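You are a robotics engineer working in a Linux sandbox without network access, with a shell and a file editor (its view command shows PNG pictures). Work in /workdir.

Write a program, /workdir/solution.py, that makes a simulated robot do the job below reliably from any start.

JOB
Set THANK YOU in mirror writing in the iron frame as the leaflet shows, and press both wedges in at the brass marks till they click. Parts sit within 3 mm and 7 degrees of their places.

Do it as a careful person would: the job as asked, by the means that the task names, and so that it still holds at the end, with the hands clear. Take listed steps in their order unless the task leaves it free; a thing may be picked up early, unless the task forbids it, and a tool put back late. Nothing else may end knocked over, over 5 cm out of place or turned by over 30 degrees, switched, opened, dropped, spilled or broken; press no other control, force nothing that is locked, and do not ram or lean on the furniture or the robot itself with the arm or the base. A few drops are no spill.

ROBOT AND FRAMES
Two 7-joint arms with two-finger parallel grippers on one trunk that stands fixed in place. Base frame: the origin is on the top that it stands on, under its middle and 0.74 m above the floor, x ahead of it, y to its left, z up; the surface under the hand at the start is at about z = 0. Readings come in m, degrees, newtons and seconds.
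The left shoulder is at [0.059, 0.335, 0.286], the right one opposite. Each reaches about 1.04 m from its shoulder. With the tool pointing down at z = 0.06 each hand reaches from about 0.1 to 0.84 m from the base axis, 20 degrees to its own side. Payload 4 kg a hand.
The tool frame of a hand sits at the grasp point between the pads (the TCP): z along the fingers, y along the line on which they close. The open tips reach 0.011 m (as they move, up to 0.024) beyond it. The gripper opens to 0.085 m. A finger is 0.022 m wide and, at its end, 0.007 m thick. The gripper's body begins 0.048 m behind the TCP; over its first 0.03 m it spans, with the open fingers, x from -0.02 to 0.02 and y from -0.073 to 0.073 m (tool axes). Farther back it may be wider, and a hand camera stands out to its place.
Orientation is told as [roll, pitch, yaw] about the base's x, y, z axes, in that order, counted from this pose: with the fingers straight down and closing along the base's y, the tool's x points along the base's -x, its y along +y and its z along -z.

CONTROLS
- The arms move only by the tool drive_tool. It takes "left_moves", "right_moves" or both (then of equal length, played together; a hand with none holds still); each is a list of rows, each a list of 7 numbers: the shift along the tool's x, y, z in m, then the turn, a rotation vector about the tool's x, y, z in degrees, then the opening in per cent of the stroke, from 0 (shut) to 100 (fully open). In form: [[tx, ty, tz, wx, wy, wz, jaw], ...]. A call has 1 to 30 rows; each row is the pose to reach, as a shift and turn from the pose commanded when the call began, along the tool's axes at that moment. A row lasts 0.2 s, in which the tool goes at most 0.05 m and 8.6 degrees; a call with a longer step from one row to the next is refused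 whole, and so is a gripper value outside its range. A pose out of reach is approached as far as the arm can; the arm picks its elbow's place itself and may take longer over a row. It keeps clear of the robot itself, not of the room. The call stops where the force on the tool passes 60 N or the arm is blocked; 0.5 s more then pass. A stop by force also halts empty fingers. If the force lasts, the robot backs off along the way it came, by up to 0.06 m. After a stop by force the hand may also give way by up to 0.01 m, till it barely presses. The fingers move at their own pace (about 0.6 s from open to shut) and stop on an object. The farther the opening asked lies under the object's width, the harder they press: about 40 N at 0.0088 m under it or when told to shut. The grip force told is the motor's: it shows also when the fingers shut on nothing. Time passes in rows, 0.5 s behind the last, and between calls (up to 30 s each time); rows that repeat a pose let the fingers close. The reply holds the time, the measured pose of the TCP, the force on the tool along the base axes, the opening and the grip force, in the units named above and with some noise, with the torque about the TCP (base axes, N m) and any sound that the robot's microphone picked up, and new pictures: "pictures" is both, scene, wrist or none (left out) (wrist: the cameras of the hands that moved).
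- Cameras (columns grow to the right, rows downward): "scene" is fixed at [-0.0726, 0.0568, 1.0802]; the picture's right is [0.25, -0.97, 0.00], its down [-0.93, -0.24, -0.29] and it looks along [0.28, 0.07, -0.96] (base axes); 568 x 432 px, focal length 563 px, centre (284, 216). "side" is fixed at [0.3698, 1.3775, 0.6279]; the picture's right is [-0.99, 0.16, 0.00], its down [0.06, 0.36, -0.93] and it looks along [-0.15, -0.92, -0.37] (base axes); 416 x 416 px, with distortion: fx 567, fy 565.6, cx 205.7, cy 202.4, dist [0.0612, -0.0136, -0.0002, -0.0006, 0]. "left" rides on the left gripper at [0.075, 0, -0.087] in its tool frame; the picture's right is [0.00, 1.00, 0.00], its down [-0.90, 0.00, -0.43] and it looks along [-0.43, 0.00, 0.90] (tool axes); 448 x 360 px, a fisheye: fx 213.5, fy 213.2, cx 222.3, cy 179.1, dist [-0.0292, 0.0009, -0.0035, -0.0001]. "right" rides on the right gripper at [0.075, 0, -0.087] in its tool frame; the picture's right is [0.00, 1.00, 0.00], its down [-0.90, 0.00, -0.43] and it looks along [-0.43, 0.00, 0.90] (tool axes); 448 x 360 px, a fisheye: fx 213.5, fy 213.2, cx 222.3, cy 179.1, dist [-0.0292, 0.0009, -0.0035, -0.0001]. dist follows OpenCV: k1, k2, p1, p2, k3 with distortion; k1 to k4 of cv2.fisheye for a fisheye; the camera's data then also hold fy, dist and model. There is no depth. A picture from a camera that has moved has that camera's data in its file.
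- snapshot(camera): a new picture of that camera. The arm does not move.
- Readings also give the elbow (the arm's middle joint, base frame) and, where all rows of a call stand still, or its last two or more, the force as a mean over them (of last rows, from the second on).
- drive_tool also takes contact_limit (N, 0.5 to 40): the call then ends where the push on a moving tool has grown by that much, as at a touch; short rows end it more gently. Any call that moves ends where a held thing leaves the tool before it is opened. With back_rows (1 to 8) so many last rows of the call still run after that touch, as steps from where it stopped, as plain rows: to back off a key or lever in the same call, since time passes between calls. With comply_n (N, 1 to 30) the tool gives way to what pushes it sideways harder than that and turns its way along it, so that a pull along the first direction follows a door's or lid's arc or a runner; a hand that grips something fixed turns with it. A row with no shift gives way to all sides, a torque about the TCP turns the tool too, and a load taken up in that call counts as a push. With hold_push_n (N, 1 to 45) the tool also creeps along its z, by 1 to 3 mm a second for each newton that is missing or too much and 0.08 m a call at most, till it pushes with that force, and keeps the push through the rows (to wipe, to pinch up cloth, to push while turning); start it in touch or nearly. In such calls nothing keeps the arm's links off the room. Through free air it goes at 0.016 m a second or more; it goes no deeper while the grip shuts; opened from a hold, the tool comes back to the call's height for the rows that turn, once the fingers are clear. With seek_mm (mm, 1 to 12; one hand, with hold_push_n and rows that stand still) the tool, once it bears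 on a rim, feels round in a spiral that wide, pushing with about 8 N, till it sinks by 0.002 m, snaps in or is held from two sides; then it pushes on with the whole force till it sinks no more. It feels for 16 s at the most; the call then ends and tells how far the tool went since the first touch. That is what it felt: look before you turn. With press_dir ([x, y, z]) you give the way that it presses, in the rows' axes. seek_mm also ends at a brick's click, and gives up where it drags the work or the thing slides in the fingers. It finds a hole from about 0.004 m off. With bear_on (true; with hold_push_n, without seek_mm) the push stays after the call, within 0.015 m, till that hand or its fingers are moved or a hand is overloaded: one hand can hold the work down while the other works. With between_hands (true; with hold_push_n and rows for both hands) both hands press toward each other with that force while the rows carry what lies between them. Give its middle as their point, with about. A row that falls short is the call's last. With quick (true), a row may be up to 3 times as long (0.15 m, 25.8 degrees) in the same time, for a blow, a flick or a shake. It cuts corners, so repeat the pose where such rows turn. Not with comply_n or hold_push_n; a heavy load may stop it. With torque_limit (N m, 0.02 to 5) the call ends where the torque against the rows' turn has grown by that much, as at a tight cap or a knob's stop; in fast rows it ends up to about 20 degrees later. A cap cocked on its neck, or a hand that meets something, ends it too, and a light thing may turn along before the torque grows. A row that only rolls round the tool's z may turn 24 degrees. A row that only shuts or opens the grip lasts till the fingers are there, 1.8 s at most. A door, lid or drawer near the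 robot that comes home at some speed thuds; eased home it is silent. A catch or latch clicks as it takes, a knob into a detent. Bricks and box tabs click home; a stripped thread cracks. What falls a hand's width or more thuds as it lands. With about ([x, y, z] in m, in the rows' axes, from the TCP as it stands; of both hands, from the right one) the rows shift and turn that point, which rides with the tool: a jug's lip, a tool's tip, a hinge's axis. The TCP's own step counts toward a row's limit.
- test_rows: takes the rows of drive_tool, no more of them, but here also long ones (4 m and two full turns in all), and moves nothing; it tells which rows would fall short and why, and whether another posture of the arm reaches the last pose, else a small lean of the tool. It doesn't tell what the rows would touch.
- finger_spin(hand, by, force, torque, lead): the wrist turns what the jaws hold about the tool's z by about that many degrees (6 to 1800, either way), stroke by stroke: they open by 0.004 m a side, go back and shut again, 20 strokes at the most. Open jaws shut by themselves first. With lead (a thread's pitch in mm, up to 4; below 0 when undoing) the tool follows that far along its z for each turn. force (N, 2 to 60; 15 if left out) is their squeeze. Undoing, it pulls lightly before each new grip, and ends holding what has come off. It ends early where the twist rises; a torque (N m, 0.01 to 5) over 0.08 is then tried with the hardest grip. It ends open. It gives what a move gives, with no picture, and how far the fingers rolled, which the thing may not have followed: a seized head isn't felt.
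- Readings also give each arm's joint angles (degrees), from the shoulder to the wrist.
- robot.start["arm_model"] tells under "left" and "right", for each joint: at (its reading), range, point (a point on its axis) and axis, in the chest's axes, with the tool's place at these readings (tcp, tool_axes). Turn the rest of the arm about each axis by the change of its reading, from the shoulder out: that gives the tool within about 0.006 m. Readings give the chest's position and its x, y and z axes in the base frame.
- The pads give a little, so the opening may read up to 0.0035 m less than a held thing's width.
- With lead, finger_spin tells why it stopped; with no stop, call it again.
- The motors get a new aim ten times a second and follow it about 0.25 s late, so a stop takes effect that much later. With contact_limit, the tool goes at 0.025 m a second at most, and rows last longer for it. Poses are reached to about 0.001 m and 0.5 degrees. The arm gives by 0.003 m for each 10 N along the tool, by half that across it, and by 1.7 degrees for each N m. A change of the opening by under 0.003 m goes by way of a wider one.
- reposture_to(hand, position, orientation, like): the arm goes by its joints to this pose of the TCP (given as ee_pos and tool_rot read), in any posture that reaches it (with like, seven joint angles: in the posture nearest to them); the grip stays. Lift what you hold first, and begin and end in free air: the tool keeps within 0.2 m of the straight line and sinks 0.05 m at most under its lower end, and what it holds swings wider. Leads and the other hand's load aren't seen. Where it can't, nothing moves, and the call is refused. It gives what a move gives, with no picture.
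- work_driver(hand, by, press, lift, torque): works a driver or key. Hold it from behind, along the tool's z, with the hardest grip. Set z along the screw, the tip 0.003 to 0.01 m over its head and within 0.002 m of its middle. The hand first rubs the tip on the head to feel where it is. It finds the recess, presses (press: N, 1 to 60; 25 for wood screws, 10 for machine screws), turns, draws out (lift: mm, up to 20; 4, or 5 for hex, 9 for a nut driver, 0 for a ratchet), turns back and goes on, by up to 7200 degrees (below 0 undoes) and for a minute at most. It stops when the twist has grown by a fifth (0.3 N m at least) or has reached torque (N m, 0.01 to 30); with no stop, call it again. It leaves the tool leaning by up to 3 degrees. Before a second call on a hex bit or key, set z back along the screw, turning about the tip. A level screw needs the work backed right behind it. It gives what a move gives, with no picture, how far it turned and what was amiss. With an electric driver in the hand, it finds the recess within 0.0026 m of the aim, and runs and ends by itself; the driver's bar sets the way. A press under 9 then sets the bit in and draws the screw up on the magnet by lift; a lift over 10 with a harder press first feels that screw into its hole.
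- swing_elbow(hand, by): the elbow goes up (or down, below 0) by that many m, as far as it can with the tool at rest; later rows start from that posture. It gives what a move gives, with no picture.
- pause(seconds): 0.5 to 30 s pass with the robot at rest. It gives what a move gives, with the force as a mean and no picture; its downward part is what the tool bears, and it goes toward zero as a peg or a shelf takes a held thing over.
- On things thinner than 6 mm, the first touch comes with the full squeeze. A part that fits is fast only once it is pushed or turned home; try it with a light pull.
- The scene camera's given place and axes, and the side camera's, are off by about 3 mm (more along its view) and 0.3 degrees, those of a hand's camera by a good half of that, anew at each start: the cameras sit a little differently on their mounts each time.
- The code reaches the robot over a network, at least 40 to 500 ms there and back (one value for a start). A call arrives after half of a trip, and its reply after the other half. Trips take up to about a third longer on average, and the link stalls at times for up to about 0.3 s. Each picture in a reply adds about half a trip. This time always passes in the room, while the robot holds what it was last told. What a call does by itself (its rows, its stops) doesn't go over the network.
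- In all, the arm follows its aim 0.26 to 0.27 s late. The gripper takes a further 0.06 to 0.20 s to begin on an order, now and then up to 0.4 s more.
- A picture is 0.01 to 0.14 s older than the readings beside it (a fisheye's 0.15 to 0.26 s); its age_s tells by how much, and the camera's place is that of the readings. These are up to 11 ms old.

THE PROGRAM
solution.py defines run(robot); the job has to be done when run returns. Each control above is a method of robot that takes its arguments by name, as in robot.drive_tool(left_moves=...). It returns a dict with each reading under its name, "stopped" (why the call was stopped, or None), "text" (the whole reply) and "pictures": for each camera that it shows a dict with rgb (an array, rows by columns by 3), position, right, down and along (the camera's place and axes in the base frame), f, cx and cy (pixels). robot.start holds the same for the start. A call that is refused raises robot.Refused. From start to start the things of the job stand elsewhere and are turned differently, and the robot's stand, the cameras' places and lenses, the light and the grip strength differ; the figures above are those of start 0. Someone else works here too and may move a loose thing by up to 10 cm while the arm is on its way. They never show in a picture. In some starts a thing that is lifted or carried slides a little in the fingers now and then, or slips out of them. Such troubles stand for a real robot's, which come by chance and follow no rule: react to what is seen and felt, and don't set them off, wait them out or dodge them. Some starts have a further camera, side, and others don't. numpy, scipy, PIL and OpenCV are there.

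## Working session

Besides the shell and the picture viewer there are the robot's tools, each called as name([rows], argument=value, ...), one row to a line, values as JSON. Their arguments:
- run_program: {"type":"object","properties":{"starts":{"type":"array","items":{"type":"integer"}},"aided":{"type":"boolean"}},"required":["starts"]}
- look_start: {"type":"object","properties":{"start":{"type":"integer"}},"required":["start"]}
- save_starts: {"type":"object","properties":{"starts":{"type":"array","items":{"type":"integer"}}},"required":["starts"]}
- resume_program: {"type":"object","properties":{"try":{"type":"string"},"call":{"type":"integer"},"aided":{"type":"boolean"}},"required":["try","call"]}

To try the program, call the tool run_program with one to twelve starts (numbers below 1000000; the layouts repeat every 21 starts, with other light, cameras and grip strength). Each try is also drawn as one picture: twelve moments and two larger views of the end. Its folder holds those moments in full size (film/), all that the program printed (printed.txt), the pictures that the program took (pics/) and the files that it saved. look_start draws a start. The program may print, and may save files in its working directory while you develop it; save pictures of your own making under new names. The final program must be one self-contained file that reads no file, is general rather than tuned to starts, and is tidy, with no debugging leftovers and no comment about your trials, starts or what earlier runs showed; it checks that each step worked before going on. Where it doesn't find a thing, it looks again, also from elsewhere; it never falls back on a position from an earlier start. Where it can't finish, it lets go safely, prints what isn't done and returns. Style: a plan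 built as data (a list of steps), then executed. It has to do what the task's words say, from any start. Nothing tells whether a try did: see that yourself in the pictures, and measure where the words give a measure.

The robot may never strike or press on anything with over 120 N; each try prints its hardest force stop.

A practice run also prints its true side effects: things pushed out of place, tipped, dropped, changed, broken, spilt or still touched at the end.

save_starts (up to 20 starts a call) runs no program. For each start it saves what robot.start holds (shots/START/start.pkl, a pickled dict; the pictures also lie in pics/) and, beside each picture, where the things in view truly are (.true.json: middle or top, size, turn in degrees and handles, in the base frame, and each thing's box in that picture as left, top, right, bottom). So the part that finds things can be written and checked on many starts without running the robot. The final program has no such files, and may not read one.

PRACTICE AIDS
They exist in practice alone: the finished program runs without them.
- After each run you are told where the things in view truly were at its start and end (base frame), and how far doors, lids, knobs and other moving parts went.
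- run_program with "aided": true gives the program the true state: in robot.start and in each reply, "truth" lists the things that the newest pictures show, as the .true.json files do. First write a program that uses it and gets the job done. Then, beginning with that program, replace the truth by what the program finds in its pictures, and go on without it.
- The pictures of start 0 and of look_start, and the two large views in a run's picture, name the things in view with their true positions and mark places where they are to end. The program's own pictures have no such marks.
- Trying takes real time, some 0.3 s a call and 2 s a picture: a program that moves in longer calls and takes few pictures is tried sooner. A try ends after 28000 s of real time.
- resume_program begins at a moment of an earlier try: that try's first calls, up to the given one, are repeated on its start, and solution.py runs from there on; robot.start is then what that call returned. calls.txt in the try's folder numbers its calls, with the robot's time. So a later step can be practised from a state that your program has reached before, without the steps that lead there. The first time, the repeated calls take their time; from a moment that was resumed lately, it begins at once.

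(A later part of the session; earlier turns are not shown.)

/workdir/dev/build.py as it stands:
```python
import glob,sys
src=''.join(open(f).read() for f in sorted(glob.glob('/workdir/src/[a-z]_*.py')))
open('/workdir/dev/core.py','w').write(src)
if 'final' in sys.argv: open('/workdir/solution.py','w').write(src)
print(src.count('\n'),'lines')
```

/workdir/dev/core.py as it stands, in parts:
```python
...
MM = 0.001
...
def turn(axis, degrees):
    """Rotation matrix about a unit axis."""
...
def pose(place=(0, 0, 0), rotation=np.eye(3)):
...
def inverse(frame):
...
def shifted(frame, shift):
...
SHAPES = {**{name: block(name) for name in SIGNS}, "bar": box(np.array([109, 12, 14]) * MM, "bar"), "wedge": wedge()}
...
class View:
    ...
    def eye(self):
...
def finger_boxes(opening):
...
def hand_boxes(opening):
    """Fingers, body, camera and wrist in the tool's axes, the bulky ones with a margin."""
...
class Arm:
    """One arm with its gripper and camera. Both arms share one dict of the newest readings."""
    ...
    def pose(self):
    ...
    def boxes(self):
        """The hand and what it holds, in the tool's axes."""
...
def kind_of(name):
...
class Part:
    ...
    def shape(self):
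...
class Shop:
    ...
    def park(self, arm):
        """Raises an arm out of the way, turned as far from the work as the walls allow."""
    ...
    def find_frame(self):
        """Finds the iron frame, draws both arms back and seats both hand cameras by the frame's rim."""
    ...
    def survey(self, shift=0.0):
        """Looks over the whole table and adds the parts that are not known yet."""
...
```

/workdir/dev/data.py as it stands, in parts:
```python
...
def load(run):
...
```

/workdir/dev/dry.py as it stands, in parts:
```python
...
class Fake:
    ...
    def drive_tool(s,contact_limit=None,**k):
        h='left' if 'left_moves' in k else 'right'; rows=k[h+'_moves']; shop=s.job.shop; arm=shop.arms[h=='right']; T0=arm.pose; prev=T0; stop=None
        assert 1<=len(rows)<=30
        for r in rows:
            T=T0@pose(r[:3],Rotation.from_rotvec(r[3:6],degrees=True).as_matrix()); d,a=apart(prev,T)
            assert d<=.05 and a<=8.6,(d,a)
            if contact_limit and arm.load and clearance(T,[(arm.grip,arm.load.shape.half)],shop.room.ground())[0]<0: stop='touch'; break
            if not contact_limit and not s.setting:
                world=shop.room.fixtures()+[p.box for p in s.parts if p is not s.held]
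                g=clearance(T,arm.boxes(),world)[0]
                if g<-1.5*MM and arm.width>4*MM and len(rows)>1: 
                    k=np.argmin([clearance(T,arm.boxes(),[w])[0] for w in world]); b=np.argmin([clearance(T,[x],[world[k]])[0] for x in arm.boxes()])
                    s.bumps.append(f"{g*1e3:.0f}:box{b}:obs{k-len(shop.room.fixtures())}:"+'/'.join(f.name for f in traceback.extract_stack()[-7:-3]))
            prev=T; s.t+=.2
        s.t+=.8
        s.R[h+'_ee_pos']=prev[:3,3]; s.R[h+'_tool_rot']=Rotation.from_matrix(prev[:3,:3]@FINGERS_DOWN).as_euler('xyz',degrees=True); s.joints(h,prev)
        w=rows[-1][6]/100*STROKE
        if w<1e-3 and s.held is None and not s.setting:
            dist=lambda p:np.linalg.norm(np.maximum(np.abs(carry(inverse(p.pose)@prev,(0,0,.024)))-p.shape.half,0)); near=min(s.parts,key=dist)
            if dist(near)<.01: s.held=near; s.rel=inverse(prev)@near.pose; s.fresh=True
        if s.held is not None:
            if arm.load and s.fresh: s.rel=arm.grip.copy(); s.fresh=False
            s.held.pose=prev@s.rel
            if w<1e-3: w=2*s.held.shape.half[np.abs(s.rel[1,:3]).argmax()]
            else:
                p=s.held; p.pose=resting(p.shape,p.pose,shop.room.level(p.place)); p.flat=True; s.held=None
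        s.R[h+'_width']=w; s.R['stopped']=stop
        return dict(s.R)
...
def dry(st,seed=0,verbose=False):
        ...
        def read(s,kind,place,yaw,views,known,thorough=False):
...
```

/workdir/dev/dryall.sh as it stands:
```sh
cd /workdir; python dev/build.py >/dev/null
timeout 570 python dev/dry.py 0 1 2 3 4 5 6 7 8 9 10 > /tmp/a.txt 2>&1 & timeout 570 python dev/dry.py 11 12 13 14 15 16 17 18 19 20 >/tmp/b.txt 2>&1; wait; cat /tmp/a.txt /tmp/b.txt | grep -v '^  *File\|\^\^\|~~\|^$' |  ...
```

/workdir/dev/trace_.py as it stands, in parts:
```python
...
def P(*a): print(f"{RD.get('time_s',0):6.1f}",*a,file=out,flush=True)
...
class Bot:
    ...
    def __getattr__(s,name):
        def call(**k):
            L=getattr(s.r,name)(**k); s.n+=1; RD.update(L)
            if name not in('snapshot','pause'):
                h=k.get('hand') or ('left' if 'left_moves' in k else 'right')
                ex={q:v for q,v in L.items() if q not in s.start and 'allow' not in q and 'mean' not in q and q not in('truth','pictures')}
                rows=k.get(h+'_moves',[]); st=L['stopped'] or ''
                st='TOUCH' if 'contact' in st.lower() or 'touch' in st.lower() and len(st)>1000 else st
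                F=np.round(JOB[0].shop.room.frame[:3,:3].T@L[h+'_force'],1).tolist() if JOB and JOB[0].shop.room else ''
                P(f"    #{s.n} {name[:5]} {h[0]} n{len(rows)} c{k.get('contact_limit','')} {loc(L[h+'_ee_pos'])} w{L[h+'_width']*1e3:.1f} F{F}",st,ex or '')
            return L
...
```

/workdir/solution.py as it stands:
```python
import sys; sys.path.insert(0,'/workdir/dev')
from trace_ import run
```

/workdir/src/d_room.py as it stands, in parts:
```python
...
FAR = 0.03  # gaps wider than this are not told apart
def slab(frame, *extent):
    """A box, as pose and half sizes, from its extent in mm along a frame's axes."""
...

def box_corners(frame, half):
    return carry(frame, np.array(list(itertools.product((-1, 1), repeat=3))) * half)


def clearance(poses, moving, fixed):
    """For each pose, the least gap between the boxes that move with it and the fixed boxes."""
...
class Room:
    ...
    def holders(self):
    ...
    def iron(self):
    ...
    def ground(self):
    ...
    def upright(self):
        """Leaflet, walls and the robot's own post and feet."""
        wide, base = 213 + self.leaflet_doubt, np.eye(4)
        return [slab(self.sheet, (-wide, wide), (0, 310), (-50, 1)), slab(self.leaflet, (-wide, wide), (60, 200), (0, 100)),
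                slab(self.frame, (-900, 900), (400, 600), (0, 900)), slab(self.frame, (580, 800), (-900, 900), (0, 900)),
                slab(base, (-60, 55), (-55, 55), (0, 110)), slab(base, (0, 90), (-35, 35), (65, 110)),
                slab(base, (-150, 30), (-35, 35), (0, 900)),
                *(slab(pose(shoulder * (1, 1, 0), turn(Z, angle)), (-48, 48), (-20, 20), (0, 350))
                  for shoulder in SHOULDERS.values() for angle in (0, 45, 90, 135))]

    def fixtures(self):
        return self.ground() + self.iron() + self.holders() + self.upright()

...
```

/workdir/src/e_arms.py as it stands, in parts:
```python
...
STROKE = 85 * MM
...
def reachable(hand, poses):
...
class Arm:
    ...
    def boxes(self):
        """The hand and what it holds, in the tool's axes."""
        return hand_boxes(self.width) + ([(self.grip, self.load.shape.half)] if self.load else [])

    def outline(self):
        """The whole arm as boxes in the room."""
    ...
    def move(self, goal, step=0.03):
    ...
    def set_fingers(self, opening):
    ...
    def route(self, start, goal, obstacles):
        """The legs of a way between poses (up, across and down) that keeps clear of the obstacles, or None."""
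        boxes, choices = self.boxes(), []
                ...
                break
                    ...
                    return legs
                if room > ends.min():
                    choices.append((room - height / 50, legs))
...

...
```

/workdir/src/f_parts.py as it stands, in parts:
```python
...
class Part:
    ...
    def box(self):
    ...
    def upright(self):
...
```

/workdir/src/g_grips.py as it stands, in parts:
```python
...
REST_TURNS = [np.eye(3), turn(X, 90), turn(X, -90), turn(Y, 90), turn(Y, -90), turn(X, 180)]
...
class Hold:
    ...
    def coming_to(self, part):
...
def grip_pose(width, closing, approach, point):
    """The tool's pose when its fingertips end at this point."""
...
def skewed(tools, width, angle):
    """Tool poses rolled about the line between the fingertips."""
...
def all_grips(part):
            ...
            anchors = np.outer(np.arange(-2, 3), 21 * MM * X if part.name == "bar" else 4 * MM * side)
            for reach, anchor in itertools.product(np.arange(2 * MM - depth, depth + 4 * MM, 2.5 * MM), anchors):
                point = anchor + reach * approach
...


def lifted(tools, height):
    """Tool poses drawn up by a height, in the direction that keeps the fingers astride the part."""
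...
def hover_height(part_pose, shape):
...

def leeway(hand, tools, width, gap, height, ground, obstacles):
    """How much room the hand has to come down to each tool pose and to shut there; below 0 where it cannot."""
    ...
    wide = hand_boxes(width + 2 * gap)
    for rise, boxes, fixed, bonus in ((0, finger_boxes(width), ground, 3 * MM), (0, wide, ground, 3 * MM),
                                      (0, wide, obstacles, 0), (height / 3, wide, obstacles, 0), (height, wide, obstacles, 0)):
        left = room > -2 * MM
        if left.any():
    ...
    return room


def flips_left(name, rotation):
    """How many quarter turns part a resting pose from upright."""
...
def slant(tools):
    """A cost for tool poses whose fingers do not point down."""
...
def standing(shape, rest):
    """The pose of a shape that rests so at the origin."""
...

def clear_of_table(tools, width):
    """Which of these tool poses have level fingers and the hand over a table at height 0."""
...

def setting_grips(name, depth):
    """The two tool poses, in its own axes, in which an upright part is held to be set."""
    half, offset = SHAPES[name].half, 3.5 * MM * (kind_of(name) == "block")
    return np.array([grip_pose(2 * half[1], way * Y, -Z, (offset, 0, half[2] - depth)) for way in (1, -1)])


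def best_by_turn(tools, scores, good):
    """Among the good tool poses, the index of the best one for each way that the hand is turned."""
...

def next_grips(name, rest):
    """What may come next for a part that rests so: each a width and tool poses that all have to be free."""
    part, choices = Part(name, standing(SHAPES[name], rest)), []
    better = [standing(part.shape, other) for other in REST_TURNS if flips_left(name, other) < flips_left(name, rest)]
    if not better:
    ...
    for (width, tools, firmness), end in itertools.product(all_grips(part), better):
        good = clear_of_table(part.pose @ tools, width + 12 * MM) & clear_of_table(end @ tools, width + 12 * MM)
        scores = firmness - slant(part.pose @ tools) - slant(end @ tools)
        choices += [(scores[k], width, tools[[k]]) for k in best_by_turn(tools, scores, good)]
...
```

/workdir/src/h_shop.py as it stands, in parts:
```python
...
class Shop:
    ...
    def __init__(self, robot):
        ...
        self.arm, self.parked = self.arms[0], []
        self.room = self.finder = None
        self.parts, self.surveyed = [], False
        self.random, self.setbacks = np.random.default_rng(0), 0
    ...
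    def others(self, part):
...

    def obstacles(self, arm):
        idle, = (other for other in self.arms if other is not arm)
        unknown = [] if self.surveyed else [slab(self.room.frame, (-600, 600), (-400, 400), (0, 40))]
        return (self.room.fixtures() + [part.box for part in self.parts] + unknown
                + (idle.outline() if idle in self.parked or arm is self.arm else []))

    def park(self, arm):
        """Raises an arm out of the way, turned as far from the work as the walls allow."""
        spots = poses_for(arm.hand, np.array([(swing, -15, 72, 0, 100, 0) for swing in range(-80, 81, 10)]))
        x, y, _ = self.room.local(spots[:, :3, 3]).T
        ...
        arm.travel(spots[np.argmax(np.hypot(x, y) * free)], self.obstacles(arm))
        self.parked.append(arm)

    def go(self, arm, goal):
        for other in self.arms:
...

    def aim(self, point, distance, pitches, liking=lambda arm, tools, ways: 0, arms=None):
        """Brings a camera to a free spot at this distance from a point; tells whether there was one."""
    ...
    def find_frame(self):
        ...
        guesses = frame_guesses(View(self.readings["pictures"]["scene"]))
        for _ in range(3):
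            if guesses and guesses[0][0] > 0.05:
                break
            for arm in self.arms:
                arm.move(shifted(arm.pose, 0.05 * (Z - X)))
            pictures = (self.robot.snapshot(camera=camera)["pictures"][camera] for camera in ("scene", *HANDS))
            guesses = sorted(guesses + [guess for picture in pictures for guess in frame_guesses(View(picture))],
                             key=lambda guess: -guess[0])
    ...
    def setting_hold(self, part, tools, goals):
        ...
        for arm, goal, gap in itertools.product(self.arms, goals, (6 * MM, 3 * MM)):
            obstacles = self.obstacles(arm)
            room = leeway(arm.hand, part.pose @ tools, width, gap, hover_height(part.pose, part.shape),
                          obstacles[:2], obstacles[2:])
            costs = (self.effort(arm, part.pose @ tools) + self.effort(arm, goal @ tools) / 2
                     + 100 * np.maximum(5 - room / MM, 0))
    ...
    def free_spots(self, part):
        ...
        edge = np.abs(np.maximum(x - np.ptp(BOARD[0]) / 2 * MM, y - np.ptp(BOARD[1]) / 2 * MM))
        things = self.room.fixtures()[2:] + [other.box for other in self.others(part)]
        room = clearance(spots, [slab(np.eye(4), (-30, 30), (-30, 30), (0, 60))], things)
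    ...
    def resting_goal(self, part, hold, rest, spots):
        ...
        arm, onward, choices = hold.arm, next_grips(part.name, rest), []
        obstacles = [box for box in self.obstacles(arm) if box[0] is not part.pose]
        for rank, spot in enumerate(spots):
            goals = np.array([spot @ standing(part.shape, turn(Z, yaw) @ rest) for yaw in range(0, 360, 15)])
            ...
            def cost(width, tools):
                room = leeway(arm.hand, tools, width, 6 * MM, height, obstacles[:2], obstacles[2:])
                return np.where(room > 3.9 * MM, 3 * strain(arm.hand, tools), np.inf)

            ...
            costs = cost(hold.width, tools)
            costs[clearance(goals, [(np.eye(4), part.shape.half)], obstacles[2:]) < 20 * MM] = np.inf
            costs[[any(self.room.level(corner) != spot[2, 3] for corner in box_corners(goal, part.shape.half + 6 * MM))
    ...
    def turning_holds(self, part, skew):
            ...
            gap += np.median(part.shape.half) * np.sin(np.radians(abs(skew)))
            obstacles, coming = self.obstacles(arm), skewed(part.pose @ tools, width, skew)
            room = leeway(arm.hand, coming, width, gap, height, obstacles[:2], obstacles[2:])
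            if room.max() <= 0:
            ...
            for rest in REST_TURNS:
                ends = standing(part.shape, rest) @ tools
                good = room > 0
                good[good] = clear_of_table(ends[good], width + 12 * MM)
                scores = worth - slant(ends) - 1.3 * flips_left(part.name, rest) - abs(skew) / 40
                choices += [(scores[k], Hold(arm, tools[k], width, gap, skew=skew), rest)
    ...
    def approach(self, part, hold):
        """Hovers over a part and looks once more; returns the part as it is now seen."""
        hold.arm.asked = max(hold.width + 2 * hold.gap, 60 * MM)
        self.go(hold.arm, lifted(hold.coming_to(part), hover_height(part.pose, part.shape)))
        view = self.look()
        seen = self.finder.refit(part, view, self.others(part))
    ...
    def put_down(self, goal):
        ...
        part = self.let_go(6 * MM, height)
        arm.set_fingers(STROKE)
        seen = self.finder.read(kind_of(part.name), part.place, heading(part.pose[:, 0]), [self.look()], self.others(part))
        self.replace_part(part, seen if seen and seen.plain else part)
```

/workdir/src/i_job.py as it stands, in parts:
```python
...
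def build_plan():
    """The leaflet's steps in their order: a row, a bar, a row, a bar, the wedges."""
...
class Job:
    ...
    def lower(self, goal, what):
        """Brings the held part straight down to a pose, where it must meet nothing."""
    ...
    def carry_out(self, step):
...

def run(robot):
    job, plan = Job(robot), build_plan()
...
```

```bash
cd /workdir && python - <<'E'
p='src/g_grips.py'; s=open(p).read()
s=s.replace("np.arange(2 * MM - depth, depth + 4 * MM, 2.5 * MM)","np.arange(-5.5 * MM - depth, depth + 2 * MM, 2.5 * MM)")
a=s.index('def clear_of_table'); b=s.index('def best_by_turn')
s=s[:a]+'''def workable(shape, rest, tools, width):
    """Which of these tool poses, in a part's axes, can come to it and leave it where it rests so on an empty table."""
    frame, table = standing(shape, rest), slab(np.eye(4), (-900, 900), (-900, 900), (-200, 0))
    tools = frame @ tools
    good = (np.abs(tools[:, 2, 1]) < 0.1) & (tools[:, 2, 2] < -0.45)
    for rise in (0, 25 * MM):
        good[good] = clearance(lifted(tools[good], rise), hand_boxes(width + 12 * MM), [table, (frame, shape.half)]) > 1.5 * MM
    return good


'''+s[b:]
s=s.replace('''    better = [standing(part.shape, other) for other in REST_TURNS if''','''    better = [other for other in REST_TURNS if''')
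s=s.replace('''        good = clear_of_table(part.pose @ tools, width + 12 * MM) & clear_of_table(end @ tools, width + 12 * MM)
        scores = firmness - slant(part.pose @ tools) - slant(end @ tools)''','''        good = workable(part.shape, rest, tools, width) & workable(part.shape, end, tools, width)
        scores = firmness - slant(part.pose @ tools) - slant(pose(rotation=end) @ tools)''')
open(p,'w').write(s)
p='src/h_shop.py'; s=open(p).read()
s=s.replace('''                ends = standing(part.shape, rest) @ tools
                good = room > 0
                good[good] = clear_of_table(ends[good], width + 12 * MM)
                scores = worth - slant(ends) - 1.3''','''                good = room > 0
                good[good] = workable(part.shape, rest, tools[good], width)
                scores = worth - slant(pose(rotation=rest) @ tools) - 1.3''')
open(p,'w').write(s)
p='src/d_room.py'; s=open(p).read()
a=s.index('                slab(base, (-60, 55)'); b=s.index('    def fixtures')
s=s[:a]+'''                slab(base, (0, 90), (-35, 35), (65, 110)), slab(base, (-150, 30), (-35, 35), (0, 900)),
                *column((0, 0), 55, 110), *(side for shoulder in SHOULDERS.values() for side in column(shoulder[:2], 48, 350))]

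'''+s[b:]
s=s.replace('''def box_corners(''','''def column(place, radius, height):
    """Boxes that together make an eight-sided column; sizes in mm."""
    return [slab(pose((*place, 0), turn(Z, angle)), (-radius, radius), (-0.42 * radius, 0.42 * radius), (0, height))
            for angle in (0, 45, 90, 135)]


def box_corners(''')
open(p,'w').write(s)
E
export OMP_NUM_THREADS=1 OPENBLAS_NUM_THREADS=1; bash dev/dryall.sh; SEED=1 bash dev/dryall.sh
```

```text
0 BAD 14 sim 39 cpu 0 flips  bumps [] 
     dev/core.py", line 1708, in fetch
    tools = pose(rotation=same) @ setting_grips(step.name, step.depth)
NameError: name 'setting_grips' is not defined
1 BAD 15 sim 41 cpu 0 flips  bumps [] 
     dev/core.py", line 1708, in fetch
    tools = pose(rotation=same) @ setting_grips(step.name, step.depth)
NameError: name 'setting_grips' is not defined
2 BAD 15 sim 41 cpu 0 flips  bumps [] 
     dev/core.py", line 1708, in fetch
    tools = pose(rotation=same) @ setting_grips(step.name, step.depth)
NameError: name 'setting_grips' is not defined
3 BAD 15 sim 40 cpu 0 flips  bumps [] 
     dev/core.py", line 1708, in fetch
    tools = pose(rotation=same) @ setting_grips(step.name, step.depth)
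NameError: name 'setting_grips' is not defined
4 BAD 15 sim 41 cpu 0 flips  bumps [] 
     dev/core.py", line 1708, in fetch
    tools = pose(rotation=same) @ setting_grips(step.name, step.depth)
NameError: name 'setting_grips' is not defined
5 BAD 14 sim 38 cpu 0 flips  bumps [] 
     dev/core.py", line 1708, in fetch
    tools = pose(rotation=same) @ setting_grips(step.name, step.depth)
NameError: name 'setting_grips' is not defined
6 BAD 16 sim 39 cpu 0 flips  bumps [] 
     dev/core.py", line 1708, in fetch
    tools = pose(rotation=same) @ setting_grips(step.name, step.depth)
NameError: name 'setting_grips' is not defined
7 BAD 14 sim 40 cpu 0 flips  bumps [] 
     dev/core.py", line 1708, in fetch
    tools = pose(rotation=same) @ setting_grips(step.name, step.depth)
NameError: name 'setting_grips' is not defined
8 BAD 15 sim 41 cpu 0 flips  bumps [] 
     dev/core.py", line 1708, in fetch
    tools = pose(rotation=same) @ setting_grips(step.name, step.depth)
NameError: name 'setting_grips' is not defined
9 BAD 15 sim 41 cpu 0 flips  bumps [] 
     dev/core.py", line 1708, in fetch
    tools = pose(rotation=same) @ setting_grips(step.name, step.depth)
NameError: name 'setting_grips' is not defined
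10 BAD 14 sim 83 cpu 4 flips K bumps [] 
      * part.shape.half[1], pose(rotation=rest.T) @ setting_grips(name, 10 * MM))]
NameError: name 'setting_grips' is not defined
11 BAD 14 sim 59 cpu 2 flips  bumps [] 
      * part.shape.half[1], pose(rotation=rest.T) @ setting_grips(name, 10 * MM))]
NameError: name 'setting_grips' is not defined
12 BAD 15 sim 41 cpu 1 flips  bumps [] 
     dev/core.py", line 1708, in fetch
    tools = pose(rotation=same) @ setting_grips(step.name, step.depth)
NameError: name 'setting_grips' is not defined
13 BAD 14 sim 40 cpu 1 flips  bumps [] 
     dev/core.py", line 1708, in fetch
    tools = pose(rotation=same) @ setting_grips(step.name, step.depth)
NameError: name 'setting_grips' is not defined
14 BAD 15 sim 41 cpu 0 flips  bumps [] 
     dev/core.py", line 1708, in fetch
    tools = pose(rotation=same) @ setting_grips(step.name, step.depth)
NameError: name 'setting_grips' is not defined
15 BAD 15 sim 44 cpu 0 flips  bumps [] 
     dev/core.py", line 1708, in fetch
    tools = pose(rotation=same) @ setting_grips(step.name, step.depth)
NameError: name 'setting_grips' is not defined
16 BAD 15 sim 44 cpu 0 flips  bumps [] 
     dev/core.py", line 1708, in fetch
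    tools = pose(rotation=same) @ setting_grips(step.name, step.depth)
NameError: name 'setting_grips' is not defined
17 BAD 14 sim 40 cpu 1 flips  bumps [] 
     dev/core.py", line 1708, in fetch
    tools = pose(rotation=same) @ setting_grips(step.name, step.depth)
NameError: name 'setting_grips' is not defined
18 BAD 15 sim 41 cpu 0 flips  bumps [] 
     dev/core.py", line 1708, in fetch
    tools = pose(rotation=same) @ setting_grips(step.name, step.depth)
NameError: name 'setting_grips' is not defined
19 BAD 14 sim 38 cpu 0 flips  bumps [] 
     dev/core.py", line 1708, in fetch
    tools = pose(rotation=same) @ setting_grips(step.name, step.depth)
NameError: name 'setting_grips' is not defined
20 BAD 15 sim 41 cpu 0 flips  bumps [] 
     dev/core.py", line 1708, in fetch
    tools = pose(rotation=same) @ setting_grips(step.name, step.depth)
NameError: name 'setting_grips' is not defined
0 BAD 14 sim 39 cpu 0 flips  bumps [] 
     dev/core.py", line 1708, in fetch
    tools = pose(rotation=same) @ setting_grips(step.name, step.depth)
NameError: name 'setting_grips' is not defined
1 BAD 15 sim 41 cpu 0 flips  bumps [] 
     dev/core.py", line 1708, in fetch
    tools = pose(rotation=same) @ setting_grips(step.name, step.depth)
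NameError: name 'setting_grips' is not defined
2 BAD 15 sim 41 cpu 0 flips  bumps [] 
     dev/core.py", line 1708, in fetch
    tools = pose(rotation=same) @ setting_grips(step.name, step.depth)
NameError: name 'setting_grips' is not defined
3 BAD 15 sim 40 cpu 0 flips  bumps [] 
     dev/core.py", line 1708, in fetch
    tools = pose(rotation=same) @ setting_grips(step.name, step.depth)
NameError: name 'setting_grips' is not defined
4 BAD 15 sim 41 cpu 1 flips  bumps [] 
     dev/core.py", line 1708, in fetch
    tools = pose(rotation=same) @ setting_grips(step.name, step.depth)
NameError: name 'setting_grips' is not defined
5 BAD 14 sim 38 cpu 0 flips  bumps [] 
     dev/core.py", line 1708, in fetch
    tools = pose(rotation=same) @ setting_grips(step.name, step.depth)
NameError: name 'setting_grips' is not defined
6 BAD 16 sim 39 cpu 0 flips  bumps [] 
     dev/core.py", line 1708, in fetch
    tools = pose(rotation=same) @ setting_grips(step.name, step.depth)
NameError: name 'setting_grips' is not defined
7 BAD 14 sim 40 cpu 1 flips  bumps [] 
     dev/core.py", line 1708, in fetch
    tools = pose(rotation=same) @ setting_grips(step.name, step.depth)
NameError: name 'setting_grips' is not defined
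8 BAD 15 sim 41 cpu 0 flips  bumps [] 
     dev/core.py", line 1708, in fetch
    tools = pose(rotation=same) @ setting_grips(step.name, step.depth)
NameError: name 'setting_grips' is not defined
9 BAD 15 sim 41 cpu 0 flips  bumps [] 
     dev/core.py", line 1708, in fetch
    tools = pose(rotation=same) @ setting_grips(step.name, step.depth)
NameError: name 'setting_grips' is not defined
10 BAD 14 sim 83 cpu 3 flips K bumps [] 
      * part.shape.half[1], pose(rotation=rest.T) @ setting_grips(name, 10 * MM))]
NameError: name 'setting_grips' is not defined
11 BAD 14 sim 59 cpu 1 flips  bumps [] 
      * part.shape.half[1], pose(rotation=rest.T) @ setting_grips(name, 10 * MM))]
NameError: name 'setting_grips' is not defined
12 BAD 15 sim 41 cpu 0 flips  bumps [] 
     dev/core.py", line 1708, in fetch
    tools = pose(rotation=same) @ setting_grips(step.name, step.depth)
NameError: name 'setting_grips' is not defined
13 BAD 14 sim 40 cpu 0 flips  bumps [] 
     dev/core.py", line 1708, in fetch
    tools = pose(rotation=same) @ setting_grips(step.name, step.depth)
NameError: name 'setting_grips' is not defined
14 BAD 15 sim 41 cpu 0 flips  bumps [] 
     dev/core.py", line 1708, in fetch
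    tools = pose(rotation=same) @ setting_grips(step.name, step.depth)
NameError: name 'setting_grips' is not defined
15 BAD 15 sim 44 cpu 0 flips  bumps [] 
     dev/core.py", line 1708, in fetch
    tools = pose(rotation=same) @ setting_grips(step.name, step.depth)
NameError: name 'setting_grips' is not defined
16 BAD 15 sim 44 cpu 0 flips  bumps [] 
     dev/core.py", line 1708, in fetch
    tools = pose(rotation=same) @ setting_grips(step.name, step.depth)
NameError: name 'setting_grips' is not defined
17 BAD 14 sim 40 cpu 0 flips  bumps [] 
     dev/core.py", line 1708, in fetch
    tools = pose(rotation=same) @ setting_grips(step.name, step.depth)
NameError: name 'setting_grips' is not defined
18 BAD 15 sim 41 cpu 0 flips  bumps [] 
     dev/core.py", line 1708, in fetch
    tools = pose(rotation=same) @ setting_grips(step.name, step.depth)
NameError: name 'setting_grips' is not defined
19 BAD 14 sim 38 cpu 0 flips  bumps [] 
     dev/core.py", line 1708, in fetch
    tools = pose(rotation=same) @ setting_grips(step.name, step.depth)
NameError: name 'setting_grips' is not defined
20 BAD 15 sim 41 cpu 0 flips  bumps [] 
     dev/core.py", line 1708, in fetch
    tools = pose(rotation=same) @ setting_grips(step.name, step.depth)
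NameError: name 'setting_grips' is not defined
```

```bash
cd /workdir && python - <<'E'
p='src/g_grips.py'; s=open(p).read()
s=s.replace('''def next_grips(''','''def setting_grips(name, depth):
    """The two tool poses, in its own axes, in which an upright part is held to be set."""
    half, offset = SHAPES[name].half, 3.5 * MM * (kind_of(name) == "block")
    return np.array([grip_pose(2 * half[1], way * Y, -Z, (offset, 0, half[2] - depth)) for way in (1, -1)])


def next_grips(''')
open(p,'w').write(s)
E
cat >> dev/build.py <<'E'
import ast,builtins
tree=ast.parse(src); defined=set(dir(builtins))
for n in ast.walk(tree):
    if isinstance(n,(ast.FunctionDef,ast.ClassDef)): defined.add(n.name)
    elif isinstance(n,ast.Name) and not isinstance(n.ctx,ast.Load): defined.add(n.id)
    elif isinstance(n,ast.arg): defined.add(n.arg)
    elif isinstance(n,ast.alias): defined.add(n.asname or n.name)
    elif isinstance(n,ast.ExceptHandler) and n.name: defined.add(n.name)
used={n.id for n in ast.walk(tree) if isinstance(n,ast.Name) and isinstance(n.ctx,ast.Load)}|{n.attr for n in ast.walk(tree) if isinstance(n,ast.Attribute)}
und={n.id for n in ast.walk(tree) if isinstance(n,ast.Name)}-defined
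if und: print('UNDEFINED',und); sys.exit(1)
tops=[n.name for n in ast.walk(tree) if isinstance(n,(ast.FunctionDef,ast.ClassDef))]+[t.id for n in tree.body if isinstance(n,ast.Assign) for x in n.targets for t in ast.walk(x) if isinstance(t,ast.Name)]
un=[n for n in tops if n not in used and not n.startswith('__') and n!='run' and f'"{n}"' not in src]
if un: print('unused',un)
E
sed -i 's#python dev/build.py >/dev/null#python dev/build.py || exit; export OMP_NUM_THREADS=1 OPENBLAS_NUM_THREADS=1#' dev/dryall.sh; bash dev/dryall.sh | head -40; SEED=1 bash dev/dryall.sh | grep -v "OK .*bumps \[\]" | head -20
```

```text
1875 lines
0 OK  14 sim 515 cpu 9 flips N H H T bumps []
1 OK  15 sim 543 cpu 12 flips T U U heart heart bumps []
2 OK  15 sim 553 cpu 7 flips T T heart Y bar bumps []
3 OK  15 sim 557 cpu 9 flips A A O wedge wedge bumps []
4 OK  15 sim 536 cpu 8 flips H T U bar bumps []
5 OK  14 sim 608 cpu 9 flips N A U O wedge wedge bumps []
6 OK  16 sim 580 cpu 7 flips K A T bar U bar wedge bumps []
7 OK  14 sim 568 cpu 8 flips N N T O heart wedge bumps []
8 OK  15 sim 681 cpu 11 flips K N N U bar bar wedge wedge wedge bumps []
9 OK  15 sim 464 cpu 4 flips bar heart bar bumps []
10 OK  14 sim 584 cpu 7 flips K K N U wedge bumps []
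11 OK  14 sim 579 cpu 11 flips K N N Y heart bar bumps []
12 OK  15 sim 546 cpu 10 flips K O heart heart bar bumps []
13 OK  14 sim 542 cpu 9 flips U O Y bar wedge bumps []
14 OK  15 sim 443 cpu 5 flips bar Y bumps []
15 OK  15 sim 547 cpu 10 flips K N heart U Y bumps ['-3:box4:obs-14:carry_out/fetch/take/move', '-4:box4:obs-14:carry_out/fetch/take/move']
16 OK  15 sim 471 cpu 5 flips N heart bar bumps []
17 OK  14 sim 484 cpu 5 flips U O wedge bumps []
18 OK  15 sim 509 cpu 8 flips K H H bar bumps []
19 OK  14 sim 609 cpu 9 flips N A U heart bar bar bar bumps []
20 OK  15 sim 536 cpu 5 flips T heart Y bar bumps []
1875 lines
0 OK  14 sim 519 cpu 6 flips N H H T bumps ['-4:box11:obs3:put_down/bring/go/travel', '-3:box11:obs2:put_down/bring/go/travel']
15 OK  15 sim 575 cpu 11 flips K N N heart U Y bumps ['-3:box4:obs-14:carry_out/fetch/take/move', '-4:box4:obs-14:carry_out/fetch/take/move']
```

```bash
cd /workdir && python - <<'E'
p='src/g_grips.py'; s=open(p).read()
s=s.replace('''    for rise, boxes, fixed, bonus in ((0, finger_boxes(width), ground, 3 * MM), (0, wide, ground, 3 * MM),
                                      (0, wide, obstacles, 0), (height / 3, wide, obstacles, 0), (height, wide, obstacles, 0)):
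''','''    for rise, boxes, fixed, bonus in ((0, finger_boxes(width), ground, 3 * MM), (0, wide, ground, 3 * MM),
                                      *((height * k / 3, wide, obstacles, 0) for k in range(4))):
''')
open(p,'w').write(s)
E
python dev/build.py; cat > /tmp/d.py <<'E'
import sys; sys.path.insert(0,'/workdir/dev')
from dry import *
r=Arm.route
def route(s,start,goal,obs):
    x=r(s,start,goal,obs)
    if x:
        c=[clearance(l,s.boxes(),obs).min() for l in x]
        if min(c)<.002: print(s.hand,s.load and s.load.name,start[:3,3].round(3),goal[:3,3].round(3),np.round(c,4),clearance([start,goal],s.boxes(),obs))
    return x
Arm.route=route
dry(int(sys.argv[1]),int(sys.argv[2]),True)
E
python /tmp/d.py 0 1 | cut -c1-250;python /tmp/d.py 15 1 | cut -c1-250
```

```text
1875 lines
right None [ 0.336 -0.33   0.579] [0.113 0.166 0.092] [-0.0075] [ 0.03       -0.00745235]
right K [0.113 0.166 0.092] [0.328 0.149 0.091] [-0.0075] [-0.00745235  0.0288    ]
  hold N [-0.02  -0.122  0.015] up [-0.   0.4  0.9] signdir [ 0.1 -0.4  0.9] ('right', 21, 6, 0, array([ 0.  , -0.71, -0.71]), array([ 0.,  9., 15.]), 'rest', array([0., 0., 1.]))
  put N [-0.015 -0.14   0.012] tilt 0
  hold H [-0.175  0.16   0.011] up [ 1.  0. -0.] signdir [-0.5  0.9 -0. ] ('right', 25, 6, 0, array([-0.97,  0.  ,  0.26]), array([27., -0., -7.]), 'rest', array([1., 0., 0.]))
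  put H [-0.105 -0.005  0.02 ] tilt 90
  hold H [-0.105 -0.005  0.02 ] up [ 1. -0.  0.] signdir [0. 1. 0.] ('left', 25, 6, 0, array([-0.87,  0.  , -0.5 ]), array([22.,  0., 12.]), 'rest', array([0., 0., 1.]))
left H [0.305 0.214 0.097] [ 0.323 -0.026  0.078] [-0.0095] [ 0.03       -0.00954066]
  put H [0.12 0.04 0.02] tilt 0
left None [ 0.323 -0.026  0.089] [ 0.336 -0.013  0.101] [-0.015] [-0.01504066  0.03      ]
  hold T [-0.131 -0.168  0.012] up [0. 0. 1.] signdir [0. 0. 1.] ('left', 20, 6, 0, array([ 0.  ,  0.5 , -0.87]), array([ 0., -6., 18.]), 'rest', array([0., 0., 1.]))
  put T [ 0.135 -0.005  0.02 ] tilt 0
right None [ 0.336 -0.33   0.579] [0.209 0.32  0.104] [ 0.0032 -0.0027] [ 0.03       -0.00267999]
right U [0.209 0.32  0.104] [0.291 0.128 0.093] [-0.0027  0.0031  0.017 ] [-0.00267999  0.017     ]
0 OK  14 sim 519 cpu 8 flips N H H T bumps ['-4:box11:obs3:put_down/bring/go/travel', '-3:box11:obs2:put_down/bring/go/travel']
  hold K [-0.037 -0.255  0.012] up [0. 0. 1.] signdir [0. 0. 1.] ('right', 23, 6, 0, array([ 0.  , -0.71, -0.71]), array([ 0., 11., 16.]), 'rest', array([0., 0., 1.]))
  put K [0.135 0.01  0.02 ] tilt 0
  hold N [0.312 0.101 0.01 ] up [ 1. -0. -0.] signdir [-0.5  0.9 -0. ] ('right', 25, 6, 0, array([-0.87,  0.  ,  0.5 ]), array([ 21.,  -0., -12.]), 'rest', array([1., 0., 0.]))
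  put N [0.255 0.085 0.02 ] tilt 90
  hold N [0.255 0.085 0.02 ] up [ 1.  0. -0.] signdir [-0.9  0.5 -0. ] ('right', 25, 6, 0, array([-0.87,  0.  , -0.5 ]), array([21.,  0., 12.]), 'rest', array([0., 0., 1.]))
  put N [0.255 0.085 0.02 ] tilt 0
  hold heart [ 0.12  -0.209  0.012] up [0. 0. 1.] signdir [0. 0. 1.] ('left', 25, 6, 0, array([ 0.26,  0.  , -0.97]), array([-5.,  0., 18.]), 'rest', array([0., 0., 1.]))
  put heart [ 0.045 -0.155  0.012] tilt 0
  hold U [-0.341 -0.066  0.012] up [0. 0. 1.] signdir [0. 0. 1.] ('right', 21, 6, 15, array([ 0.  ,  0.71, -0.71]), array([ -0., -19.,  19.]), 'rest', array([0., 0., 1.]))
right None [ 0.237 -0.541  0.579] [0.069 0.078 0.084] [ 0.0265 -0.0075] [ 0.03       -0.00752866]
  put U [-0.165  0.01   0.02 ] tilt 0
  hold Y [ 0.259 -0.124  0.012] up [-0.  1. -0.] signdir [-0.2  1.  -0. ] ('right', 23, 6, 0, array([ 0.  , -0.87, -0.5 ]), array([ 0., 21., 12.]), 'rest', array([0., 0., 1.]))
  put Y [ 0.135 -0.005  0.02 ] tilt 0
15 OK  15 sim 575 cpu 13 flips K N N heart U Y bumps ['-3:box4:obs-14:carry_out/fetch/take/move', '-4:box4:obs-14:carry_out/fetch/take/move']
```

```bash
cd /workdir && python - <<'E'
p='src/g_grips.py'; s=open(p).read()
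a=s.index('def leeway'); b=s.index('def flips_left')
s=s[:a]+'''def leeway(hand, tools, width, gap, height, room, things):
    """How much space the hand has to come down to each tool pose, shut there and rise; below 0 where it cannot."""
    space = np.where(reachable(hand, tools) & reachable(hand, lifted(tools, height)), FAR, -1.0)
    shut, wide, rises = finger_boxes(width), hand_boxes(width + 2 * gap), np.linspace(0, height, 4)
    for rise, boxes, fixed in ((0, shut + wide, room.ground()), *((rise, wide, things) for rise in rises),
                               *((rise, shut, room.upright()) for rise in rises)):
        left = space > 0
        if left.any():
            least = clearance(lifted(tools[left], rise), boxes, fixed)
            if len(boxes) > len(wide):
                least = np.where(least < 0.9 * MM, -1, least + 3 * MM)
            space[left] = np.minimum(space[left], least)
    return space


'''+s[b:]
s=s.replace('''    for rise, boxes, fixed in ((0, shut + wide, room.ground()), *((rise, wide, things) for rise in rises),
                               *((rise, shut, room.upright()) for rise in rises)):
        left = space > 0
        if left.any():
            least = clearance(lifted(tools[left], rise), boxes, fixed)
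            if len(boxes) > len(wide):
                least = np.where(least < 0.9 * MM, -1, least + 3 * MM)
            space[left] = np.minimum(space[left], least)
''','''    ground = room.ground()
    for rise, boxes, fixed in ((0, shut + wide, ground), *((rise, wide, things) for rise in rises),
                               *((rise, shut, room.upright()) for rise in rises)):
        left = space > 0
        if left.any():
            least = clearance(lifted(tools[left], rise), boxes, fixed)
            space[left] = np.minimum(space[left], np.where(least < 0.9 * MM, -1, least + 3 * MM) if fixed is ground else least)
''')
open(p,'w').write(s)

p='src/h_shop.py'; s=open(p).read()
a=s.index('    def obstacles'); b=s.index('    def park')
s=s[:a]+'''    def things(self, arm, but=None):
        """All that stands on table and board for this arm to keep clear of."""
        idle, = (other for other in self.arms if other is not arm)
        unknown = [] if self.surveyed else [slab(self.room.frame, (-600, 600), (-400, 400), (0, 40))]
        return self.room.fittings() + [part.box for part in self.others(but)] + unknown + self.outlines[idle]

    def obstacles(self, arm):
        return self.room.ground() + self.things(arm)

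'''+s[b:]
s=s.replace('''        self.parked.append(arm)
''','''        self.parked.append(arm)
        self.outlines[arm] = arm.outline()
''')
s=s.replace('''        self.room = self.finder = None
''','''        self.outlines = {arm: arm.outline() for arm in self.arms}  # where each arm waits while the other works
        self.room = self.finder = None
''')
s=s.replace('''            obstacles = self.obstacles(arm)
            room = leeway(arm.hand, part.pose @ tools, width, gap, hover_height(part.pose, part.shape),
                          obstacles[:2], obstacles[2:])
''','''            room = leeway(arm.hand, part.pose @ tools, width, gap, hover_height(part.pose, part.shape),
                          self.room, self.things(arm))
''')
s=s.replace("        obstacles = [box for box in self.obstacles(arm) if box[0] is not part.pose]\n","        things = self.things(arm, but=part)\n")
s=s.replace("height, obstacles[:2], obstacles[2:])\n                return","height, self.room, things)\n                return")
s=s.replace("[(np.eye(4), part.shape.half)], obstacles[2:])","[(np.eye(4), part.shape.half)], things)")
s=s.replace('''            obstacles, coming = self.obstacles(arm), skewed(part.pose @ tools, width, skew)
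            room = leeway(arm.hand, coming, width, gap, height, obstacles[:2], obstacles[2:])''','''            coming = skewed(part.pose @ tools, width, skew)
            room = leeway(arm.hand, coming, width, gap, height, self.room, self.things(arm))''')
s=s.replace("things = self.room.fixtures()[2:] + [other.box for other in self.others(part)]","things = self.room.fittings() + [other.box for other in self.others(part)]")
s=s.replace('''        hold.arm.asked = max(hold.width + 2 * hold.gap, 60 * MM)
        self.go(hold.arm, lifted(hold.coming_to(part), hover_height(part.pose, part.shape)))
''','''        hover = lifted(hold.coming_to(part), hover_height(part.pose, part.shape))
        hold.arm.asked = self.widest(hold.arm, hover, hold.width + 2 * hold.gap)
        self.go(hold.arm, hover)
''')
s=s.replace('''    def aim(self''','''    def widest(self, arm, tool, least):
        """How far the fingers can open at a pose, to be out of the camera's way."""
        return next((opening for opening in (STROKE, 60 * MM)
                     if clearance(tool, hand_boxes(opening), self.obstacles(arm))[0] > 6 * MM), least)

    def aim(self''')
s=s.replace("        arm.set_fingers(STROKE)\n","        arm.set_fingers(self.widest(arm, arm.pose, arm.asked))\n")
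s=s.replace("(swing, -15, 72, 0, 100, 0)","(swing, -8, 68, 0, 100, 0)")
s=s.replace('''        for _ in range(3):
            if guesses and guesses[0][0] > 0.05:
                break
            for arm in self.arms:
                arm.move(shifted(arm.pose, 0.05 * (Z - X)))
''','''        for _ in range(3):
            if guesses and guesses[0][0] > 0.05:
                break
            for arm in self.arms:
                arm.move(shifted(arm.pose, 0.05 * (Z - X)))
                self.outlines[arm] = arm.outline()
''')
open(p,'w').write(s)
p='src/d_room.py'; s=open(p).read()
s=s.replace('''    def fixtures(self):
        return self.ground() + self.iron() + self.holders() + self.upright()''','''    def fittings(self):
        return self.iron() + self.holders() + self.upright()''')
open(p,'w').write(s)
p='src/f_parts.py'; s=open(p).read()
s=s.replace("self.room.fixtures() + [part.box","self.room.ground() + self.room.fittings() + [part.box")
open(p,'w').write(s)
p='src/e_arms.py'; s=open(p).read()
s=s.replace("return hand_boxes(self.width) + ([(self.grip, self.load.shape.half)] if self.load else [])","return hand_boxes(self.width) + [(self.grip, self.load.shape.half)] if self.load else hand_boxes(self.asked)")
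s=s.replace("if room > ends.min():","if room > max(ends.min(), -MM):")
open(p,'w').write(s)
p='dev/dry.py'; s=open(p).read()
s=s.replace("shop.room.fixtures()","(shop.room.ground()+shop.room.fittings())").replace("room.fixtures()","room.fittings()")
open(p,'w').write(s)
E
bash dev/dryall.sh | head -40; SEED=1 bash dev/dryall.sh | grep -v "OK .*bumps \[\]" | head -20; SEED=2 bash dev/dryall.sh | grep -v "OK .*bumps \[\]" | head -20
```

```text
1887 lines
0 OK  14 sim 527 cpu 11 flips N H H T U bumps []
1 OK  15 sim 542 cpu 15 flips T U U heart heart bumps []
2 OK  15 sim 551 cpu 12 flips T T heart Y bar bumps []
3 OK  15 sim 558 cpu 12 flips A A O wedge wedge bumps []
4 OK  15 sim 541 cpu 13 flips H T U Y bar bumps []
5 OK  14 sim 625 cpu 13 flips K N A U O wedge wedge bumps []
6 OK  16 sim 581 cpu 11 flips K A T bar U bar wedge bumps []
7 OK  14 sim 545 cpu 10 flips N T O heart wedge bumps []
8 OK  15 sim 682 cpu 13 flips K N N U bar bar wedge wedge wedge bumps []
9 OK  15 sim 464 cpu 6 flips bar heart bar bumps []
10 OK  14 sim 584 cpu 12 flips K K N U wedge bumps []
11 OK  14 sim 584 cpu 13 flips K N N Y heart bar bumps []
12 OK  15 sim 545 cpu 10 flips K O heart heart bar bumps []
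13 OK  14 sim 566 cpu 11 flips T U O Y bar wedge bumps []
14 OK  15 sim 443 cpu 3 flips bar Y bumps []
15 OK  15 sim 546 cpu 11 flips K N heart U Y bumps []
16 OK  15 sim 470 cpu 4 flips N heart bar bumps []
17 OK  14 sim 486 cpu 6 flips U O wedge bumps []
18 OK  15 sim 508 cpu 9 flips K H H bar bumps []
19 OK  14 sim 611 cpu 12 flips N A U heart bar bar bar bumps []
20 OK  15 sim 531 cpu 10 flips T heart Y heart bar bumps []
1887 lines
19 BAD 14 sim 600 cpu 18 flips N A U heart bar bar bar bar bar bumps [] 
     ps[-1:]*5: raise RuntimeError('loop '+' '.join(flips))
RuntimeError: loop N A U heart bar bar bar bar bar
1887 lines
```

```bash
cd /workdir && python - <<'E'
p='dev/trace_.py'; s=open(p).read()
a=s.index('def run(robot):')
s=s[:a]+'''class Guard(BaseException): pass
import os,json
CFG=json.load(open('/workdir/dev/cfg.json'))
_co=Job.carry_out
def co(self,step):
    s=self.shop; keep=[(p,p.views) for p in s.parts]; r=s.robot
    for p in s.parts: p.views=[]
    s.robot=None
    for a in s.arms: a.robot=None
    rd=dict(s.readings); s.readings.pop('pictures',None)
    pickle.dump(self,open(f'state_{len(self.done)}_{r.n}.pkl','wb'))
    s.readings.update(rd); s.robot=r
    for a in s.arms: a.robot=r
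    for p,v in keep: p.views=v
    if len(self.done)>=CFG.get('until',99): raise Guard('until')
    return _co(self,step)
Job.carry_out=co
def run(robot):
    global out,T0
    out=open('dev.txt','w'); T0=time.time(); VIEWS.clear(); STATES.clear(); RD.clear(); JOB.clear(); count=[0]
    def say(*a):
        P('!!',*a); print(f"{RD.get('time_s',0):.0f}",*a); count[0]+=1
        if count[0]>=CFG.get('troubles',10) and 'not done' not in a[0]: raise Guard('troubles')
    C.print=say; bot=Bot(robot)
    try:
        if robot.start['time_s']>1:
            job=pickle.load(open(CFG['state'],'rb')); JOB[:]=[job]; job.shop.robot=bot; bot.n=int(CFG['state'][:-4].split('_')[-1])
            for a in job.shop.arms: a.robot=bot
            job.shop.readings.update(robot.start); plan=build_plan()
            job.done={plan[k]:p for k,p in enumerate(job.done.values())}
            job.work(plan)
        else: C.run(bot)
    except BaseException: P(traceback.format_exc()); print(traceback.format_exc()[-300:])
    s=JOB[0].shop
    for d in VIEWS: d['mount']=inverse(d['view'].given)@d['view'].frame; del d['view']
    pickle.dump(dict(views=VIEWS,states=STATES,frame=s.room and s.room.frame,leaflet=s.room and s.room.leaflet),open('log.pkl','wb'))
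    print('real',round(time.time()-T0),'views',len(VIEWS))
'''
s=s.replace("st='TOUCH' if 'contact' in st.lower() or 'touch' in st.lower() and len(st)>1000 else st","st='TOUCH'+st[14:17] if 'as much as was asked' in st else st")
s=s.replace("s.n+=1; RD.update(L)","s.n+=1; RD.update(L)\n            if L['time_s']>CFG.get('cap',1600): raise Guard('time')")
open(p,'w').write(s)
p='src/i_job.py'; s=open(p).read()
a=s.index('def run(robot)')
s=s[:a].rstrip()+'''

    def work(self, plan):
        for step in plan:
            if step not in self.done and not self.carry_out(step):
                break
        self.shop.park(self.shop.arm)
        for step in plan:
            if step not in self.done:
                print(f"not done: {step}")


def run(robot):
    job = Job(robot)
    job.shop.find_frame()
    job.shop.survey()
    job.work(build_plan())
'''
open(p,'w').write(s)
E
echo '{"troubles":4,"cap":1400}' > dev/cfg.json; python dev/build.py; cat solution.py
```

```text
1890 lines
import sys; sys.path.insert(0,'/workdir/dev')
from trace_ import run
```

run_program(starts=[14], aided=true)

```text
start 14: the program ran to its end; ended at 14 s after 5 calls; force stops 0; side effects: none; picture: runs/009_start14/film.png
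truly, at the start (base frame, m): letter t block middle [0.328, 0.061, 0.021], turned -46.0 degrees; letter h block middle [0.265, -0.083, 0.021], turned -152.0 degrees; letter a block middle [0.495, -0.088, 0.021], turned -144.0 degrees; letter n block middle [0.6, -0.367, 0.012], turned 27.0 degrees; letter k block middle [0.252, 0.116, 0.021], turned -19.0 degrees; spacing bar middle [0.19, -0.309, 0.007], turned -155.0 degrees; heart block middle [0.322, -0.279, 0.012], turned 42.0 degrees; letter y block middle [0.46, -0.422, 0.016], turned 160.0 degrees; letter o block middle [0.267, 0.064, 0.021], turned -105.0 degrees; letter u block middle [0.175, 0.086, 0.021], turned 106.0 degrees; heart block middle [0.563, -0.303, 0.021], turned 131.0 degrees; spacing bar middle [0.606, -0.244, 0.016], turned 156.0 degrees; brass wedge middle [0.31, -0.003, 0.023], turned 157.0 degrees; brass wedge middle [0.416, -0.064, 0.023], turned 7.0 degrees; type setting leaflet middle [0.555, 0.043, 0.133], turned -46.0 degrees; letter r block middle [0.473, -0.356, 0.021], turned -45.0 degrees
truly, at the end (base frame, m): letter t block middle [0.328, 0.061, 0.021], turned -46.0 degrees; letter h block middle [0.265, -0.083, 0.021], turned -152.0 degrees; letter a block middle [0.495, -0.088, 0.021], turned -144.0 degrees; letter n block middle [0.6, -0.367, 0.012], turned 27.0 degrees; letter k block middle [0.252, 0.116, 0.021], turned -19.0 degrees; spacing bar middle [0.19, -0.309, 0.007], turned -155.0 degrees; heart block middle [0.322, -0.279, 0.012], turned 42.0 degrees; letter y block middle [0.46, -0.422, 0.016], turned 160.0 degrees; letter o block middle [0.267, 0.064, 0.021], turned -105.0 degrees; letter u block middle [0.175, 0.086, 0.021], turned 106.0 degrees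; heart block middle [0.563, -0.303, 0.021], turned 131.0 degrees; spacing bar middle [0.606, -0.244, 0.016], turned 156.0 degrees; brass wedge middle [0.31, -0.003, 0.023], turned 157.0 degrees; brass wedge middle [0.416, -0.064, 0.023], turned 7.0 degrees; iron type frame middle [0.346, -0.136, 0.017], turned -45.0 degrees; type board middle [0.36, -0.122, 0.009], turned -45.0 degrees
e.py", line 853, in look
    picture = self.robot.snapshot(camera=self.hand)["pictures"][self.hand]
              ~~~~~~~~~~~~~~~~~~~^^^^^^^^^^^^^^^^^^
  File "/workdir/dev/trace_.py", line 35, in call
    if L['time_s']>CFG.get('cap',1600): raise Guard('time')
       ~^^^^^^^^^^
KeyError: 'time_s'

real 12 views 1
```

```bash
cd /workdir && sed -i "s/if L\['time_s'\]>CFG/if L.get('time_s',0)>CFG/" dev/trace_.py; cat runs/009_start14/calls.txt | cut -c1-150; grep '#' runs/009_start14/dev.txt | cut -c1-150
```

```text
1 4.8 s swing_elbow
2 9.8 s drive_tool
3 12.6 s drive_tool
4 13.9 s pause
5 14.2 s snapshot
   4.8     #1 swing r n0 c [333.7, -166.3, 323.4] w85.2 F[-1.1, 0.0, 0.5]  {'right hand out of reach, approached as far as the arm can': 'row 1'}
   9.8     #2 drive r n21 c [244.1, -319.3, 569.0] w85.2 F[-0.2, 0.5, 0.2]  
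  12.6     #3 drive l n10 c [29.8, 16.0, 103.0] w85.4 F[0.3, 0.6, 0.6]  
```

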